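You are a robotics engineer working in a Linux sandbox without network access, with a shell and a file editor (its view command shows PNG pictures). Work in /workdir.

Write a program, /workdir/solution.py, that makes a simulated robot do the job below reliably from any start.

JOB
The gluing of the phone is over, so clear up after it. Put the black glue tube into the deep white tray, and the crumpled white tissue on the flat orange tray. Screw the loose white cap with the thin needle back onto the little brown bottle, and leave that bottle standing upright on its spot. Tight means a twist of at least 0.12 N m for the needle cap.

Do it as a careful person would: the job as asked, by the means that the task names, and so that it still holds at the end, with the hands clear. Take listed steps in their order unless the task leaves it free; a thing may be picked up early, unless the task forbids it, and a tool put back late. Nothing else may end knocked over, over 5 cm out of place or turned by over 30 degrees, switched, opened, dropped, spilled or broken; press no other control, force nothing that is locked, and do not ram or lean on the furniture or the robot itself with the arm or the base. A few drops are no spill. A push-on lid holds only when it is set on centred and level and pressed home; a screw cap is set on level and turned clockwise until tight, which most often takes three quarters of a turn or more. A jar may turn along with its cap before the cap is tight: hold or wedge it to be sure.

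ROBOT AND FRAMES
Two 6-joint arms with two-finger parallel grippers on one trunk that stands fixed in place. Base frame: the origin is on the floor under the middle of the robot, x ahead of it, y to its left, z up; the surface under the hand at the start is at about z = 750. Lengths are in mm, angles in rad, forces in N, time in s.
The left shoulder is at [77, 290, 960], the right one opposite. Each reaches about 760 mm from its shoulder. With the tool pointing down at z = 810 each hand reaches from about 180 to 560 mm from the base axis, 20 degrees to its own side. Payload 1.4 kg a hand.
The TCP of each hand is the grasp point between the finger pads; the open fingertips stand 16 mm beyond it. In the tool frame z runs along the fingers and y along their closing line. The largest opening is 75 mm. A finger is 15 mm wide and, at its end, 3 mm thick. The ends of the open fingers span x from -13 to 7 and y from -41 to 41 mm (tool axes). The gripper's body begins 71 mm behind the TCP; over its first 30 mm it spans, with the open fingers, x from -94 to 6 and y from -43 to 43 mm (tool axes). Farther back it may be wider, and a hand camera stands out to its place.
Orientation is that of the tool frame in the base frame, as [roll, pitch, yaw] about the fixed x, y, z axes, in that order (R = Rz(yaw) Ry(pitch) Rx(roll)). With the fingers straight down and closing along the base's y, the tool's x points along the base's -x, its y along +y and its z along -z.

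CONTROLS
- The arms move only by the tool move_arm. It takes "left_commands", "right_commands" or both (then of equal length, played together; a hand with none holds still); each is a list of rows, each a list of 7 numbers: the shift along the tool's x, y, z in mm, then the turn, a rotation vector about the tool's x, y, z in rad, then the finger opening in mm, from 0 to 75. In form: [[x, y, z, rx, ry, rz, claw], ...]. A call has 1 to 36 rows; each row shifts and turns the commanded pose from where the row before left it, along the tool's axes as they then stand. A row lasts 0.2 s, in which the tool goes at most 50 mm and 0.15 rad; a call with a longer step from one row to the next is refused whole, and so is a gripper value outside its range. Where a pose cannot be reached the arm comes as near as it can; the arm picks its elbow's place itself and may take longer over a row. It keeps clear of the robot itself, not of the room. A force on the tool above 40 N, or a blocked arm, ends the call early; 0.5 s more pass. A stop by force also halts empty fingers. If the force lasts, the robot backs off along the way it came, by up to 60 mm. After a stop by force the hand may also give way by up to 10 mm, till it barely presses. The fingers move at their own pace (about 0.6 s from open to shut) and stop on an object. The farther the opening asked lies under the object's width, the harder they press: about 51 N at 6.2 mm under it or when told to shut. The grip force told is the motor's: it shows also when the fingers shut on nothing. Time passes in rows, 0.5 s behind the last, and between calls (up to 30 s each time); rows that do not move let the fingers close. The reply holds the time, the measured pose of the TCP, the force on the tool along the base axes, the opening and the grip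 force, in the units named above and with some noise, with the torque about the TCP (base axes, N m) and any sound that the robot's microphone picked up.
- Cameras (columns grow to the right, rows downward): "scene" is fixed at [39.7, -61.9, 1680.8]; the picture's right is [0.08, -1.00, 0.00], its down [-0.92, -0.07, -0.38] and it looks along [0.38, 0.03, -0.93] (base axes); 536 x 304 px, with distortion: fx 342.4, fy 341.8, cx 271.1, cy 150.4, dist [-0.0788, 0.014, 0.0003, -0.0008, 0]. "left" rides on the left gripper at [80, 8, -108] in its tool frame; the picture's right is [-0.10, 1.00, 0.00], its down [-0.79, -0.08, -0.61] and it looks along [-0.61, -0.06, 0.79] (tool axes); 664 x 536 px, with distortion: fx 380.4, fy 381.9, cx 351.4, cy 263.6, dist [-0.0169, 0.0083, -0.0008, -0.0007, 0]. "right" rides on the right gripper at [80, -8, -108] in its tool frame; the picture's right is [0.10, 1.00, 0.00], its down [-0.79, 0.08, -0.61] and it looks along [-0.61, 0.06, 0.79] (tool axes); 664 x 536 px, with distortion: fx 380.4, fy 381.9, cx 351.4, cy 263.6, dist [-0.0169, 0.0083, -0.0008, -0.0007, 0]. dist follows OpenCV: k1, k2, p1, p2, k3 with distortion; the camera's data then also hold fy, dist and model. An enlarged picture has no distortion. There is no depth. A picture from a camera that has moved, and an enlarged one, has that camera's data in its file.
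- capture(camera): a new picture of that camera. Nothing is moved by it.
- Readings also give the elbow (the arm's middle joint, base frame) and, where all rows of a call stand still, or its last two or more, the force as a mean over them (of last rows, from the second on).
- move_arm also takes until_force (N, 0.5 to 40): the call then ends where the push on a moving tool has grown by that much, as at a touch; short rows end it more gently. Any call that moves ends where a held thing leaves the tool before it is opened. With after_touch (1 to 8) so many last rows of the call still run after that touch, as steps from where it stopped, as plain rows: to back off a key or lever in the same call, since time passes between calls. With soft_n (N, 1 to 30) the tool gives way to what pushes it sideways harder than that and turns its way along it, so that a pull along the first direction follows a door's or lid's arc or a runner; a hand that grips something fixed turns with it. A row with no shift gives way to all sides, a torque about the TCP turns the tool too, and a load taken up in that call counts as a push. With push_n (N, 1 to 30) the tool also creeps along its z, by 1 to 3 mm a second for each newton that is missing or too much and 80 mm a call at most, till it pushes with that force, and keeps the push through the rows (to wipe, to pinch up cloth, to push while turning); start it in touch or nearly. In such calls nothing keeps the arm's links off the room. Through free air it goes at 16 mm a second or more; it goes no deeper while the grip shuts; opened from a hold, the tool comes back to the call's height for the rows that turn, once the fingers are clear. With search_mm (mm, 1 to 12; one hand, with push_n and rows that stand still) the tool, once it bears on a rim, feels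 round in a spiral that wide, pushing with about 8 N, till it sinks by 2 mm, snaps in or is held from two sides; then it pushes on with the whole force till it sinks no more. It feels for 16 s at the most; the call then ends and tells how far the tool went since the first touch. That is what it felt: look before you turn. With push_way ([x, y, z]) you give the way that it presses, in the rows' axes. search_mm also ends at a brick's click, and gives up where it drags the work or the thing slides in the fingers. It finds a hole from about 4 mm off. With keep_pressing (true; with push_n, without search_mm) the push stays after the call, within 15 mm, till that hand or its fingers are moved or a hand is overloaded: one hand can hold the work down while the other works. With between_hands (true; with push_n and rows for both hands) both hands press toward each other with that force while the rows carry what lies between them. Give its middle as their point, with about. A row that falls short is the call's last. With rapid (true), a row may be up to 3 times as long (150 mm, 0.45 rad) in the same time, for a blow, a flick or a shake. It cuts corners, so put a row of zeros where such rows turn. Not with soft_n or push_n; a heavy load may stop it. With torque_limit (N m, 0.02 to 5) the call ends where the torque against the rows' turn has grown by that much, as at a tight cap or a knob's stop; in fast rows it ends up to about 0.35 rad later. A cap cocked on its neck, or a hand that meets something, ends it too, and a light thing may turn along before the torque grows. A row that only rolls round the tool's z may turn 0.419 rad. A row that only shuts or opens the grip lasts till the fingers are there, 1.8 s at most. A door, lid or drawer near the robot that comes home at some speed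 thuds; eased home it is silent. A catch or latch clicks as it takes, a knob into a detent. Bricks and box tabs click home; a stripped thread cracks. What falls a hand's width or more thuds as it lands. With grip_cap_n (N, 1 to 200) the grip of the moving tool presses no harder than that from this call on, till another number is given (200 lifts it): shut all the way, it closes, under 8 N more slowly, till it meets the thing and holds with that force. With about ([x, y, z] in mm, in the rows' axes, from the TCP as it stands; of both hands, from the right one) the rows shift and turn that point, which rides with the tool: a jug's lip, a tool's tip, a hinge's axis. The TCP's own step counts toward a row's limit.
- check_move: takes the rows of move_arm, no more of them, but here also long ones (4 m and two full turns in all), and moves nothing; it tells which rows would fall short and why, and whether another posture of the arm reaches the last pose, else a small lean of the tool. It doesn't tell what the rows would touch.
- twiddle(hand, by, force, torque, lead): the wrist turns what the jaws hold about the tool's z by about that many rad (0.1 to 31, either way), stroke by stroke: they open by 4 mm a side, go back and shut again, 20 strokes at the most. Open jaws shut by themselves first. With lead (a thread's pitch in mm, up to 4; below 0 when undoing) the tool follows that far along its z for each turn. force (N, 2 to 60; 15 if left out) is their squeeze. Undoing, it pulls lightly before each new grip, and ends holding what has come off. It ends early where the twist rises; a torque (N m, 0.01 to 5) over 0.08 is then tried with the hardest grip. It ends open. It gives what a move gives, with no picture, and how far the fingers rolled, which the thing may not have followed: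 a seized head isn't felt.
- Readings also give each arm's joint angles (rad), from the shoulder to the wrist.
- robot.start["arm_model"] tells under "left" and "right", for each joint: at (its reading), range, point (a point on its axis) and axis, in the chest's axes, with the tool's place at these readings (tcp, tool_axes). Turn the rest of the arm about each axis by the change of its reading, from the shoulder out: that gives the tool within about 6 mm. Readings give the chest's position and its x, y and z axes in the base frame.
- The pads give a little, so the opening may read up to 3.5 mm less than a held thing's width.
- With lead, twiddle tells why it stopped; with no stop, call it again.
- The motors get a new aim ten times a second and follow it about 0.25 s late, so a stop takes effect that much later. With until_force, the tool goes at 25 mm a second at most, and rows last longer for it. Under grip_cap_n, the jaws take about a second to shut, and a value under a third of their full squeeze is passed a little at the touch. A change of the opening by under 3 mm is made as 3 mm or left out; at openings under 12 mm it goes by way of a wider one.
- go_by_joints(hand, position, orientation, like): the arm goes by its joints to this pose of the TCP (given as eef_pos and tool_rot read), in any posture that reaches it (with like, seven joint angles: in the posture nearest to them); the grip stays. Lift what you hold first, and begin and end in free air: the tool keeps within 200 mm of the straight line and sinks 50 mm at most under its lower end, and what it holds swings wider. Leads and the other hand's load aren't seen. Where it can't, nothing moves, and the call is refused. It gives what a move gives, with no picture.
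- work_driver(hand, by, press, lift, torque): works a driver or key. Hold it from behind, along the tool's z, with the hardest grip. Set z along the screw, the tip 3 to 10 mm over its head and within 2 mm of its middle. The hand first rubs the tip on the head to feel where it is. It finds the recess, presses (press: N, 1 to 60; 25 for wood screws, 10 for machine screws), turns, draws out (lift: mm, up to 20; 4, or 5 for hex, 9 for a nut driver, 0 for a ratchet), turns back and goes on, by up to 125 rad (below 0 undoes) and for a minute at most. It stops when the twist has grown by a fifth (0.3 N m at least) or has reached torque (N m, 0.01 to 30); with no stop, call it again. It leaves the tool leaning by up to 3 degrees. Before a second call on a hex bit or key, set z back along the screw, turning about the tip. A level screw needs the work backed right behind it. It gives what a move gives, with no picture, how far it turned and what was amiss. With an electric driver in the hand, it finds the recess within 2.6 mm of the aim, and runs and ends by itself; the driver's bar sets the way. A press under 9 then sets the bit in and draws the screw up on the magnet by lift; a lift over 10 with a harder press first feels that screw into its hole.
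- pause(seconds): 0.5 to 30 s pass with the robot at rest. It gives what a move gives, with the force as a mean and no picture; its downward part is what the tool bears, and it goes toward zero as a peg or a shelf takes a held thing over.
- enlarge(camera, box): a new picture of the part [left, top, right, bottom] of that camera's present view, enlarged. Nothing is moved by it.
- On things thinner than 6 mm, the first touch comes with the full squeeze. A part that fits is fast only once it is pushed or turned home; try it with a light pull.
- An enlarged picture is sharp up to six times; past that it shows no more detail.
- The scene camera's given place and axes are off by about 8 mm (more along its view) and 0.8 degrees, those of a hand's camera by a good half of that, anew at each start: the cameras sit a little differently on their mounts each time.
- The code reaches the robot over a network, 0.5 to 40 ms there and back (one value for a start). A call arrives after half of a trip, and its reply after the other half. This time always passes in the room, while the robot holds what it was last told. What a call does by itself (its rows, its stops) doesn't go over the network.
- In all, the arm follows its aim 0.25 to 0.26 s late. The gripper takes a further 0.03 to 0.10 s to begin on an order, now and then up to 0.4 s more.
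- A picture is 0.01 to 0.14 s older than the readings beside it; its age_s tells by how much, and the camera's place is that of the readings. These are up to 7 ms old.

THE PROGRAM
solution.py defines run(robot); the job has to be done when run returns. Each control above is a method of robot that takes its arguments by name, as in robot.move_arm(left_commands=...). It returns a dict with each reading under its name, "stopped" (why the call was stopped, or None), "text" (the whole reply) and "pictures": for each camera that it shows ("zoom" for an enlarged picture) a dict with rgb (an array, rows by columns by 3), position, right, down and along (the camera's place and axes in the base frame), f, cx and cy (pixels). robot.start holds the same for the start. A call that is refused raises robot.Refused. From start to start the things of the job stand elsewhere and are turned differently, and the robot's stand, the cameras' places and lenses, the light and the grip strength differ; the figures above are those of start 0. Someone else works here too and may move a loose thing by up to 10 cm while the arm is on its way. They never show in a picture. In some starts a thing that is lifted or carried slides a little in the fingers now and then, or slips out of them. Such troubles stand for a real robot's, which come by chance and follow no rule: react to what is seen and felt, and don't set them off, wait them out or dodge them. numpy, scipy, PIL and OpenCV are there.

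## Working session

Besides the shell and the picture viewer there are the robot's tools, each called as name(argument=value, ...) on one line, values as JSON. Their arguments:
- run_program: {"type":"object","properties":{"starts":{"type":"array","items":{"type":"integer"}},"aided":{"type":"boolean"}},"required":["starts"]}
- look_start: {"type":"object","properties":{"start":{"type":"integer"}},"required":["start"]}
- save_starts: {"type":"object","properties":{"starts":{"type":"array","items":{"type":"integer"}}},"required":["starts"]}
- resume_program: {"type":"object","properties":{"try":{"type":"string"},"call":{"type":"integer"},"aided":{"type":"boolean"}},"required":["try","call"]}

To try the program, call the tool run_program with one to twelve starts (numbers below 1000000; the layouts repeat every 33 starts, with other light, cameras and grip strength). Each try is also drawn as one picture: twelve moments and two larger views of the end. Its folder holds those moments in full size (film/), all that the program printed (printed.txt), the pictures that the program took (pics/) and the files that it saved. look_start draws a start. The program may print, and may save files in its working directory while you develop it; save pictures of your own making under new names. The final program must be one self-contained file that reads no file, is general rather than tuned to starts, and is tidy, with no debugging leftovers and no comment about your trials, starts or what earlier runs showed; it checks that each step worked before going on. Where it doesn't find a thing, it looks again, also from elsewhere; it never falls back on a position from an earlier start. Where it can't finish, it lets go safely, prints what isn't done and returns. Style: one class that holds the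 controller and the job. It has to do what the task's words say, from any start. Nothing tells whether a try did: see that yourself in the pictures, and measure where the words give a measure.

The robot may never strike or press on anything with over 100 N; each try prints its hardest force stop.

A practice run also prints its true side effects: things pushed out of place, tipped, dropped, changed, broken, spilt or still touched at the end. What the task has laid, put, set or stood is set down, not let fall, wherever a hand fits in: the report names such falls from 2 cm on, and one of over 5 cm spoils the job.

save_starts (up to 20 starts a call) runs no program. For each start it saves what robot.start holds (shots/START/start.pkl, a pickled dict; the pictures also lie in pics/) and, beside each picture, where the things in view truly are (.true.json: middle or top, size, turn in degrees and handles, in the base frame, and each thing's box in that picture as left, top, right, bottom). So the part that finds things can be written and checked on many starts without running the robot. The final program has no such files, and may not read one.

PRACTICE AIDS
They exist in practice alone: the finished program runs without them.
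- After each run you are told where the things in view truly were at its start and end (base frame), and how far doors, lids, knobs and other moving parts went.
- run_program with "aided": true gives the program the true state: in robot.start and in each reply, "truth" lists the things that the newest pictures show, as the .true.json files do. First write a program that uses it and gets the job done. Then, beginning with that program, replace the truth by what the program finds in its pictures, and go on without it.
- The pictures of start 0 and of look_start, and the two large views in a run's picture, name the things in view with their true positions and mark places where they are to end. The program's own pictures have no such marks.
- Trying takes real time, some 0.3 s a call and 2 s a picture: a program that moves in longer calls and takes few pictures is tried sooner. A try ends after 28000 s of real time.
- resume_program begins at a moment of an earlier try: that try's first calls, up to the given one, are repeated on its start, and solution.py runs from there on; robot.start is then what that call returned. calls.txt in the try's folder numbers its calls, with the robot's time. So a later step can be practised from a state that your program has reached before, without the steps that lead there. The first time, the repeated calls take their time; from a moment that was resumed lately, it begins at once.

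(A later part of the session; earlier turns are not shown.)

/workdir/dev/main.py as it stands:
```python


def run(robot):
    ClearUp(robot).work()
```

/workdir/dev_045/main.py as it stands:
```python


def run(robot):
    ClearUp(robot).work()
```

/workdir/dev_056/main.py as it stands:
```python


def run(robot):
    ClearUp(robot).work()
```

run_program(starts=[7,2,4], aided=true)

```text
start 7: the program ran to its end; ended at 192 s after 155 calls; force stops 0; side effects: none; picture: runs/058_start7/film.png
truly, at the start (base frame, mm): black glue tube middle [321.0, 116.0, 760.0], turned -154.0 degrees; white tray top [521.0, 33.0, 753.0], turned 90.0 degrees; crumpled tissue middle [262.0, 240.0, 758.0]; silicone parts tray middle [216.0, -92.0, 755.0], turned 170.0 degrees; needle bottle middle [403.0, -183.0, 774.0], turned -121.0 degrees; cap of the black glue tube middle [270.0, 146.0, 766.0], turned -154.0 degrees; lid middle [538.0, -173.0, 860.0], turned -90.0 degrees; alcohol pad tin middle [455.0, -255.0, 757.0], turned 90.0 degrees; power supply plug middle [455.0, 225.0, 783.0], turned 90.0 degrees; needle cap middle [345.0, -63.0, 763.0], turned 93.0 degrees; alcohol bottle middle [538.0, -173.0, 806.0], turned -90.0 degrees; lid middle [552.0, -114.0, 831.0], turned -90.0 degrees; cleaning sponge middle [450.0, -350.0, 761.0]; lid middle [340.0, 320.0, 782.0], turned 90.0 degrees; big plastic cup middle [550.0, -239.0, 785.0], turned 90.0 degrees; solder paste jar middle [340.0, 320.0, 767.0], turned 90.0 degrees
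truly, at the end (base frame, mm): black glue tube middle [321.0, 116.0, 760.0], turned -154.0 degrees; white tray top [521.0, 33.0, 753.0], turned 90.0 degrees; crumpled tissue middle [262.0, 240.0, 758.0]; silicone parts tray middle [216.0, -92.0, 755.0], turned 170.0 degrees; needle bottle middle [403.0, -183.0, 774.0], turned -121.0 degrees; needle cap middle [338.0, -67.0, 763.0], turned 96.0 degrees; lid middle [552.0, -114.0, 831.0], turned -90.0 degrees; white tray middle [521.0, 33.0, 766.0], turned 90.0 degrees; lid middle [538.0, -173.0, 860.0], turned -90.0 degrees; flux bottle middle [552.0, -114.0, 791.0], turned -90.0 degrees; lid middle [340.0, 380.0, 782.0], turned 90.0 degrees; lid middle [340.0, 440.0, 782.0], turned 90.0 degrees; cap of the black glue tube middle [270.0, 146.0, 766.0], turned -154.0 degrees; alcohol bottle middle [538.0, -173.0, 806.0], turned -90.0 degrees; lid middle [340.0, 320.0, 782.0], turned 90.0 degrees; solder mask jar middle [340.0, 380.0, 767.0], turned 90.0 degrees
truly, parts that move: fan switch slides from 0 (shut) to 6 (open) mm: 0 at the start, 0 to 0 on the way, 0 at the end
drop from 33 [{'name': 'needle cap', 'centre': [344.0, -63.0, 763.0], 'size': [53.0, 40.0, 49.0], 'yaw': 93.0, 'tilt': 18, 'foot_top_z': [730.0, 797.0]}]
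seen [339.01 -47.61 746.54]
drop from 73 [{'name': 'needle cap', 'centre': [342.0, -62.0, 763.0], 'size': [53.0, 40.0, 49.0], 'yaw': 94.0, 'tilt': 18, 'foot_top_z': [730.0, 797.0]}]
seen [337.03 -46.43 746.54]
drop from 60 [{'name': 'needle cap', 'centre': [339.0, -66.0, 763.0], 'size': [53.0, 40.0, 49.0], 'yaw': 96.0, 'tilt': 18, 'foot_top_z': [730.0, 797.0]}]
seen [332.67 -51.01 746.54]
drop from 60 [{'name': 'needle cap', 'centre': [338.0, -67.0, 763.0], 'size': [53.0, 40.0, 49.0], 'yaw': 96.0, 'tilt': 18, 'foot_top_z': [730.0, 797.0]}]
seen [332.72 -50.81 746.54]

start 2: the program ran to its end; ended at 200 s after 154 calls; force stops 0; side effects: none; picture: runs/058_start2/film.png
truly, at the start (base frame, mm): black glue tube middle [321.0, 66.0, 760.0], turned -154.0 degrees; white tray top [521.0, -17.0, 753.0], turned 90.0 degrees; crumpled tissue middle [262.0, 190.0, 758.0]; silicone parts tray middle [246.0, -201.0, 755.0], turned -117.0 degrees; needle bottle middle [398.0, -204.0, 774.0], turned -90.0 degrees; lid middle [340.0, 390.0, 782.0], turned 90.0 degrees; lid middle [538.0, -223.0, 860.0], turned -90.0 degrees; lid middle [340.0, 330.0, 782.0], turned 90.0 degrees; tip cleaner jar middle [340.0, 390.0, 767.0], turned 90.0 degrees; solder mask jar middle [340.0, 330.0, 767.0], turned 90.0 degrees; needle cap middle [345.0, -113.0, 763.0], turned 93.0 degrees; lid middle [340.0, 270.0, 782.0], turned 90.0 degrees; lid middle [552.0, -164.0, 831.0], turned -90.0 degrees; alcohol pad tin middle [455.0, -305.0, 757.0], turned 90.0 degrees; alcohol bottle middle [538.0, -223.0, 806.0], turned -90.0 degrees; solder station plug middle [470.0, 455.0, 783.0], turned 90.0 degrees
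truly, at the end (base frame, mm): black glue tube middle [321.0, 66.0, 760.0], turned -154.0 degrees; white tray top [521.0, -17.0, 753.0], turned 90.0 degrees; crumpled tissue middle [262.0, 190.0, 758.0]; silicone parts tray middle [246.0, -201.0, 755.0], turned -117.0 degrees; needle bottle middle [398.0, -204.0, 774.0], turned -90.0 degrees; cap of the black glue tube middle [270.0, 96.0, 766.0], turned -154.0 degrees; power supply plug middle [455.0, 175.0, 783.0], turned 90.0 degrees; power supply mains cord middle [481.0, 220.0, 763.0]; lid middle [340.0, 330.0, 782.0], turned 90.0 degrees; bench power supply middle [487.0, 318.0, 803.0], turned 90.0 degrees; test lead end middle [549.0, 124.0, 754.0], turned 90.0 degrees; lid middle [340.0, 390.0, 782.0], turned 90.0 degrees; white tray middle [521.0, -17.0, 766.0], turned 90.0 degrees; needle cap middle [315.0, -123.0, 757.0], turned 51.0 degrees; cleaning sponge middle [450.0, -400.0, 761.0]; alcohol pad tin middle [455.0, -305.0, 757.0], turned 90.0 degrees
truly, parts that move: focus knob turns from -150 (shut) to 150 (open) degrees: -0.8 at the start, -0.8 to -0.8 on the way, -0.8 at the end; bottom left parts cabinet drawer slides from 0 (shut) to 125 (open) mm: 0 at the start, 0 to 0 on the way, 0 at the end
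drop from 55 [{'name': 'needle cap', 'centre': [341.0, -113.0, 763.0], 'size': [53.0, 40.0, 49.0], 'yaw': 110.0, 'tilt': 18, 'foot_top_z': [730.0, 797.0]}]
seen [337.54 -98.03 748.54]
drop from 59 [{'name': 'needle cap', 'centre': [340.0, -115.0, 763.0], 'size': [53.0, 40.0, 49.0], 'yaw': 111.0, 'tilt': 18, 'foot_top_z': [730.0, 797.0]}]
seen [ 336.07 -100.18  748.54]
drop from 71 [{'name': 'needle cap', 'centre': [315.0, -123.0, 757.0], 'size': [53.0, 40.0, 49.0], 'yaw': 51.0, 'tilt': 89, 'foot_top_z': [727.0, 787.0]}]
seen [347.59  20.18 748.54]
Setback the cap has been moved

start 4: the program ran to its end; ended at 195 s after 158 calls; force stops 0; side effects: none; picture: runs/058_start4/film.png
truly, at the start (base frame, mm): black glue tube middle [321.0, 66.0, 760.0], turned -154.0 degrees; white tray top [521.0, -17.0, 753.0], turned 90.0 degrees; crumpled tissue middle [262.0, 190.0, 758.0]; silicone parts tray middle [247.0, -123.0, 755.0], turned -74.0 degrees; needle bottle middle [341.0, -183.0, 774.0], turned -114.0 degrees; lid middle [538.0, -223.0, 860.0], turned -90.0 degrees; cap of the black glue tube middle [270.0, 96.0, 766.0], turned -154.0 degrees; lid middle [552.0, -164.0, 831.0], turned -90.0 degrees; needle cap middle [345.0, -113.0, 763.0], turned 93.0 degrees; alcohol bottle middle [538.0, -223.0, 806.0], turned -90.0 degrees; alcohol pad tin middle [455.0, -305.0, 757.0], turned 90.0 degrees; flux bottle middle [552.0, -164.0, 791.0], turned -90.0 degrees; big plastic cup middle [550.0, -289.0, 785.0], turned 90.0 degrees; lid middle [340.0, 270.0, 782.0], turned 90.0 degrees; power supply plug middle [455.0, 175.0, 783.0], turned 90.0 degrees; solder paste jar middle [340.0, 270.0, 767.0], turned 90.0 degrees
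truly, at the end (base frame, mm): black glue tube middle [321.0, 66.0, 760.0], turned -154.0 degrees; white tray top [521.0, -17.0, 753.0], turned 90.0 degrees; crumpled tissue middle [262.0, 190.0, 758.0]; silicone parts tray middle [247.0, -123.0, 755.0], turned -74.0 degrees; needle bottle middle [341.0, -183.0, 774.0], turned -114.0 degrees; needle cap middle [342.0, -109.0, 763.0], turned 94.0 degrees; lid middle [552.0, -164.0, 831.0], turned -90.0 degrees; white tray middle [521.0, -17.0, 766.0], turned 90.0 degrees; lid middle [538.0, -223.0, 860.0], turned -90.0 degrees; cap of the black glue tube middle [270.0, 96.0, 766.0], turned -154.0 degrees; flux bottle middle [552.0, -164.0, 791.0], turned -90.0 degrees; lid middle [340.0, 390.0, 782.0], turned 90.0 degrees; alcohol bottle middle [538.0, -223.0, 806.0], turned -90.0 degrees; lid middle [340.0, 330.0, 782.0], turned 90.0 degrees; tip cleaner jar middle [340.0, 390.0, 767.0], turned 90.0 degrees; solder mask jar middle [340.0, 330.0, 767.0], turned 90.0 degrees
truly, parts that move: focus knob turns from -150 (shut) to 150 (open) degrees: -0.8 at the start, -0.8 to -0.8 on the way, -0.8 at the end; fan switch slides from 0 (shut) to 6 (open) mm: 0 at the start, 0 to 0 on the way, 0 at the end; lamp switch slides from 0 (shut) to 6 (open) mm: -0 at the start, -0 to -0 on the way, -0 at the end; fan rotor turns from 0 (shut) to 360 (open) degrees: 0 at the start, 0 to 0 on the way, 0 at the end; top left parts cabinet drawer slides from 0 (shut) to 125 (open) mm: 0 at the start, 0 to 0 on the way, 0 at the end
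drop from 44 [{'name': 'needle cap', 'centre': [343.0, -112.0, 763.0], 'size': [53.0, 40.0, 49.0], 'yaw': 93.0, 'tilt': 18, 'foot_top_z': [730.0, 797.0]}]
seen [345.64 -84.39 746.21]
drop from 54 [{'name': 'needle cap', 'centre': [342.0, -112.0, 763.0], 'size': [53.0, 40.0, 49.0], 'yaw': 93.0, 'tilt': 18, 'foot_top_z': [730.0, 797.0]}]
seen [344.97 -84.13 746.21]
drop from 65 [{'name': 'needle cap', 'centre': [343.0, -111.0, 763.0], 'size': [53.0, 40.0, 49.0], 'yaw': 94.0, 'tilt': 18, 'foot_top_z': [730.0, 797.0]}]
seen [344.23 -83.68 746.21]
drop from 29 [{'name': 'needle cap', 'centre': [342.0, -109.0, 763.0], 'size': [53.0, 40.0, 49.0], 'yaw': 94.0, 'tilt': 18, 'foot_top_z': [730.0, 797.0]}]
seen [344.81 -80.38 746.21]
```

```bash
cd /workdir; cat > dev/final.sh <<'EOF'
#!/bin/bash
cd /workdir/dev; cat p?_*.py main.py | grep -v '# DBG$' > /workdir/solution.py
EOF
chmod +x dev/final.sh; dev/final.sh; wc solution.py; awk 'length>120' solution.py | wc -l; python3 -m pyflakes solution.py 2>&1 | head; python3 -m pycodestyle --version; python3 -m black --version; for f in dev/p?_*.py; do awk -v f=$f 'length>120 && !/# DBG$/ {print f":"NR":"length": "$0}' $f; done | cut -c5-
```

```text
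 1630 11030 94390 solution.py
76
python3.13: No module named pyflakes
p0_head.py:22:123: WRIST, SPAN = [-44, 0, -240], 555       # the wrist in the tool's frame, and how far from the shoulder it surely never gets
p0_head.py:29:130: FINGER = ((16, -4, 3), (5, -11, 6), (-5, -18, 10), (-15, -27, 13), (-25, -37, 17), (-40, -56, 22), (-48, -76, 25), (-52, -95, 28))
p0_head.py:80:127:         ("white", 12, 0.4, np.r_[loop(62, 50, 24), loop(40, 30, 12), loop(16, 12, 4)]), ("white", 12, -0.35, loop(92, 76, 28)),
p0_head.py:95:121: # How the things that go into the trays are held: the opening before, in and after the grip, the hardest squeeze, how far
p0_head.py:96:122: # above the touch they are let go, and the holds to choose from as (pitch of the fingers, mm short of the thing's middle).
p0_head.py:98:121: GRIPS = {TUBE: Bag(wide=62, shut=0, loose=48, squeeze=28, above=0, holds=[*product(PITCHES, [0]), (np.radians(34), 25)]),
p0_head.py:100:121: ASLANT = 0.42                           # a cap that leans more than this in the fingers, in rad, is not seen well enough
p1_geom.py:79:125:         middles = np.array([points[1:3].mean(0), points[2:4].mean(0), points[4], points[5], self.carry(pose, [-44, 0, -95])])
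p1_geom.py:168:123:         """Plays the postures to their end. A soft load that only sags is taken for a lost one, so that stop is checked."""
p1_geom.py:208:122:         """Corrects for the joints' friction and sag until the downward fingers are at the pose, or in the end near it."""
p2_cam.py:6:123:         lens = np.array([[picture["f"], 0, picture["cx"]], [0, picture.get("fy", picture["f"]), picture["cy"]], [0, 0, 1]])
p2_cam.py:8:123:             maps = cv2.initUndistortRectifyMap(lens, np.array(picture["dist"]), None, lens, rgb.shape[1::-1], cv2.CV_32FC1)
p2_cam.py:45:129:             fill = cv2.warpPerspective(part.rgb, view.lens @ np.linalg.inv(part.lens), burnt.shape[::-1], borderValue=(255,) * 3)
p2_cam.py:62:125:         return np.concatenate([pixels, np.ones_like(pixels[..., :1])], -1) @ np.linalg.inv(view.lens).T @ view.pose[:3, :3].T
p2_cam.py:98:128:             spots.append(((pixels - view.lens[:2, 2]) / np.diag(view.lens)[:2], marks, self.on_level(view, pixels, BENCH + 20)))
p2_cam.py:109:121:                 pairs = np.array([(best.queryIdx, best.trainIdx) for best, second in matcher.knnMatch(marks, others, k=2)
p2_cam.py:114:123:                 agree = cv2.findEssentialMat(here[pairs[:, 0]], there[pairs[:, 1]], np.eye(3), cv2.RANSAC, 0.999, 0.003)[1]
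p2_cam.py:133:122:         spread = np.array(([0.02, 0.005, 0.005, 0.03, 0.03, 0.04, 4, 4, 7] + [0.005] * 3) * 2 + [0.0013] * 6 * len(views))
p2_cam.py:165:122:         points = per_spot(poses[which, :3, 3] + rays * (BENCH + 20 - poses[which, 2, 3:]) / np.minimum(rays[:, 2:], -0.1))
p2_cam.py:175:124:             by_point = np.stack([(errors(poses, points + nudge) - error) / 0.01 * weight for nudge in np.eye(3) * 0.01], -1)
p2_cam.py:184:125:             slope = flat.T @ error.ravel() + by_tip.T @ tips + values / spread - np.einsum("pik,pk->i", link @ inverse, pull)
p2_cam.py:193:126:         self.bench = float(np.clip(np.percentile([BENCH, *heights[np.abs(heights - BENCH) < 22]], 17), BENCH - 12, BENCH + 4))
p3_fit.py:4:121:         """Points (in the thing's frame) on the visible edges of a round thing, and the edges' normals in the picture."""
p3_fit.py:81:128:                 slope = np.stack([(gaps(change + nudge) - gap) / 1e-3 for nudge in np.diag(spread) * 1e-3], 1) * weight[:, None]
p3_fit.py:82:131:                 change = change - spread * np.linalg.solve(slope.T @ slope + np.eye(5), slope.T @ (gap * weight) + change / spread)
p3_fit.py:88:125:         """Slides sets of pixels over their feature maps together. Returns the weighted sum of their means for each shift."""
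p3_fit.py:121:131:         slopes = [np.linalg.norm(right * np.cos(a) + down * np.sin(a), axis=2) for a in np.arange(6, dtype=np.float32) * np.pi / 6]
p3_fit.py:128:134:         grey, blue = tones.mean(2), cv2.GaussianBlur(tones[..., 2] + tones[..., 1] - 2 * tones[..., 0], (0, 0), max(0.5 * scale, 0.8))
p3_fit.py:153:129:         marks = ((1, needle, np.outer(np.linspace(18, 28, 8), UP)), (-0.3, needle, np.outer([30.5, 32], UP)), (1, strap, TETHER))
p3_fit.py:157:123:                 terms = [(weight, image, self.project(small, self.carry(pose, points))) for weight, image, points in marks]
p3_fit.py:158:121:                 pose, score = self.slid(small, pose, terms + self.edge_terms(small, CAP, pose, edges), int(span * scale))
p3_fit.py:171:128:             body = self.project(small, self.carry(pose, [[x, y, z] for x in (-8, 8) for y in (-8, 8) for z in (5, 15, 25, 35)]))
p3_fit.py:172:133:             pose, score = self.slid(small, pose, self.edge_terms(small, BOTTLE, pose, edges) + [(1, brown, body)], int(span * scale))
p4_find.py:6:121:         seen = cv2.remap(free.astype(np.uint8), self.project(view, grid).astype(np.float32), None, cv2.INTER_NEAREST) > 0
p4_find.py:58:133:         ridge = cv2.morphologyEx(grey, cv2.MORPH_TOPHAT, cv2.getStructuringElement(cv2.MORPH_ELLIPSE, (int(10 / top.step) | 1,) * 2))
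p4_find.py:64:123:                 "brown": ramp(0.19 - np.abs(bluish + 0.25) - 2 * np.abs(blur(red - green, 1.5) + 0.4 * bluish), 0.0, 0.08),
p4_find.py:65:124:                 "plain": ramp(-tinted - 0.2 * np.maximum(-grey - 0.6, 0), -0.22, -0.12), "rough": ramp(rough, 0.004, 0.016),
p4_find.py:70:128:         """Where these pictures are most like this thing, as (score, pose), the best first: anywhere, or round its last pose."""
p4_find.py:74:136:         features = {level: self.features(self.top_view(views, level, middle, half, step)) for level in {mark[1] for mark in kind.marks}}
p4_find.py:101:145:             found.append((float(fine.max()), self.frame([*(middle - half + (pixel + [x, y]) * step), self.bench], UP * (angle + notch / 6 * k))))
p4_find.py:111:136:                 if 20 < x < view.rgb.shape[1] - 20 and y > 20 and self.arms[view.hand].free[y - 15:y + 30, x - 15:x + 15].sum() == 1350:
p4_find.py:117:127:                 best = max(best, (np.mean([fit[2] for fit in fits]), self.resting_cap(pose[:3, 3], self.bearing(pose[:3, 2]))),
p4_find.py:136:124:         taken = cv2.morphologyEx(cv2.morphologyEx(taken, cv2.MORPH_OPEN, np.ones((4, 4))), cv2.MORPH_CLOSE, np.ones((9, 9)))
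p4_find.py:137:125:         free = ndimage.label(cv2.dilate(cv2.morphologyEx(taken, cv2.MORPH_OPEN, np.ones((10, 10))), np.ones((5, 5))) == 0)[0]
p4_find.py:153:121:             self.travel(hand, self.above(hand, next((pose for pose in poses if self.reaches(hand, pose)), poses[-1]), 0))
p5_plan.py:11:127:             return np.concatenate([np.c_[loop(2 * radius, 2 * radius, 12), np.full(12, height)] for radius, height in profile])
p5_plan.py:15:124:             parts = [np.array(list(product(np.linspace(-length / 2, length / 2, 7), (-width / 2, width / 2), (0, height))))]
p5_plan.py:17:132:             parts = [rings((9.9, -0.3), (9.9, 11), (1, 29)), np.concatenate([TETHER + [0, y, z] for y in (-2, 2) for z in (-1, 1)])]
p5_plan.py:53:121:         for swing, back in product((0, 0.12, 0.25), np.arange(0, np.clip(1.6 * (pose[2, 3] - self.bench), 35, 300), 10)):
p5_plan.py:74:127:             tops = [self.solve_or_fail(hand, self.raised(hand, pose, level - pose[2, 3])) if level > pose[2, 3] + 5 else angles
p5_plan.py:77:133:             if level > self.bench + TALLEST + 60 or all(self.is_clear(hand, self.true_tool(hand, angles)) for angles in across[:-1]):
p5_plan.py:79:124:         self.follow(hand, self.between(hand, start, tops[0]) + across + self.between(hand, tops[1], end), pace=pace, rest=1)
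p5_plan.py:84:126:         """The best reachable way to have the fingers round this thing at one of these (cost, pose), as (cost, tool, pose)."""
p5_plan.py:88:127:             held[:3, 3] = self.carry(held, [-2, 0, -8]) * [1, 1, 0] + [-short, 0, 2 - self.hull(held, grip.wide)[:12, 2].min()]
p5_plan.py:110:127:         places = [(abs(x) / 15 + abs(y) / 10 + abs(turn) / 10, self.where(tray) @ self.frame([x, y, 3], UP * np.radians(turn)))
p5_plan.py:112:135:         return [(cost, pose) for cost, pose in places if self.outside(tray, self.things[tray], self.solids(name, pose)[0]).max() < -12]
p5_plan.py:142:125:         """Poses that face away from this shoulder with so much bare bench round them, as (cost, pose), the nearest first."""
p5_plan.py:165:123:         """Brings the hand toward a pose at this thing, which it looks at from each height. Returns the pose, corrected."""
p5_plan.py:176:124:         """Whether the fingers press on something. The hanging tissue is too soft to be felt, so only a look can miss it."""
p5_plan.py:178:126:         return load and load.name == TISSUE or self.state[hand + "_gripper_force"] > 1.2 and self.state[hand + "_opening"] > 8
p6_cap.py:16:127:         """The tool pose that has the cap's skirt between the fingertips, which reach this far below the middle of its foot."""
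p6_cap.py:27:133:         guesses = [self.shifted(self.resting_cap(last[:3, 3], heading + turn), UP * (last[2, 3] - self.resting_cap((0, 0), 0)[2, 3]))
p6_cap.py:38:128:         """The ways to take a cap at this pose with at most this tilt, as (cost, hand, flip, pitch, whether it can go on so)."""
p6_cap.py:46:135:                     cost = 6 * tilt + self.risk(self.hull(pose, CAP_WIDE + 6), [NEEDLE_CAP]) / 10 + self.stale(NEEDLE_CAP, hand, pitch)
p6_cap.py:59:132:         for turn, (_, place) in product((0, 0.5, -0.5, 1, -1, 1.6, -1.6, 2.3, -2.3), self.bare_places(hand, np.zeros(3), (64, 64))):
p6_cap.py:62:128:             if self.reaches(hand, pose, self.shifted(pose, 25 * UP)) and not self.risk(self.hull(pose, CAP_WIDE), [NEEDLE_CAP]):
p6_cap.py:107:136:         guesses = [view.tool @ self.frame([0, 0, 11], [0, tilt, 0]) @ self.frame([0, 0, -11]) @ load.pose for tilt in np.radians(tilts)]
p6_cap.py:121:121:         pose, share, score = self.find_bottle(view, last[:3, 3], reach, self.covered(view, self.solids(NEEDLE_CAP, cap)))
p6_cap.py:124:130:             self.line(hand, self.raised(hand, self.true_tool(hand), max(self.bench + 130 - view.tool[2, 3], 0)), pace=0.5, rest=1)
p6_cap.py:211:143:             bottle = self.find_bottle(view, self.carry(guess, -SEATED * UP), reach, self.covered(view, self.solids(NEEDLE_CAP, guess)), 0.1)[0]
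p6_cap.py:227:122:         """Grips the cap on the bottle from above, with the strap between the fingers and ahead of them if that can be."""
p6_cap.py:279:127:         """Where this hand can turn the bottle's cap while the other holds the bottle, which neither it nor the strap meets."""
p6_cap.py:295:121:         """One stroke of the cap against the helper's hold. The friction in the two readings of the twist cancels out."""
p7_job.py:5:128:         """After a setback: notes what has slipped out and clears the hands, also of their loads if asked or a thing is lost."""
p7_job.py:10:124:                     self.lay(hand, self.cap_berth(hand) if arm.load.name == NEEDLE_CAP and not self.lost else arm.load.home)
p7_job.py:23:121:         """Repeats a step until it tells that it is done. After every third setback it starts afresh with empty hands."""
python3.13: No module named pycodestyle
python3.13: No module named black
```

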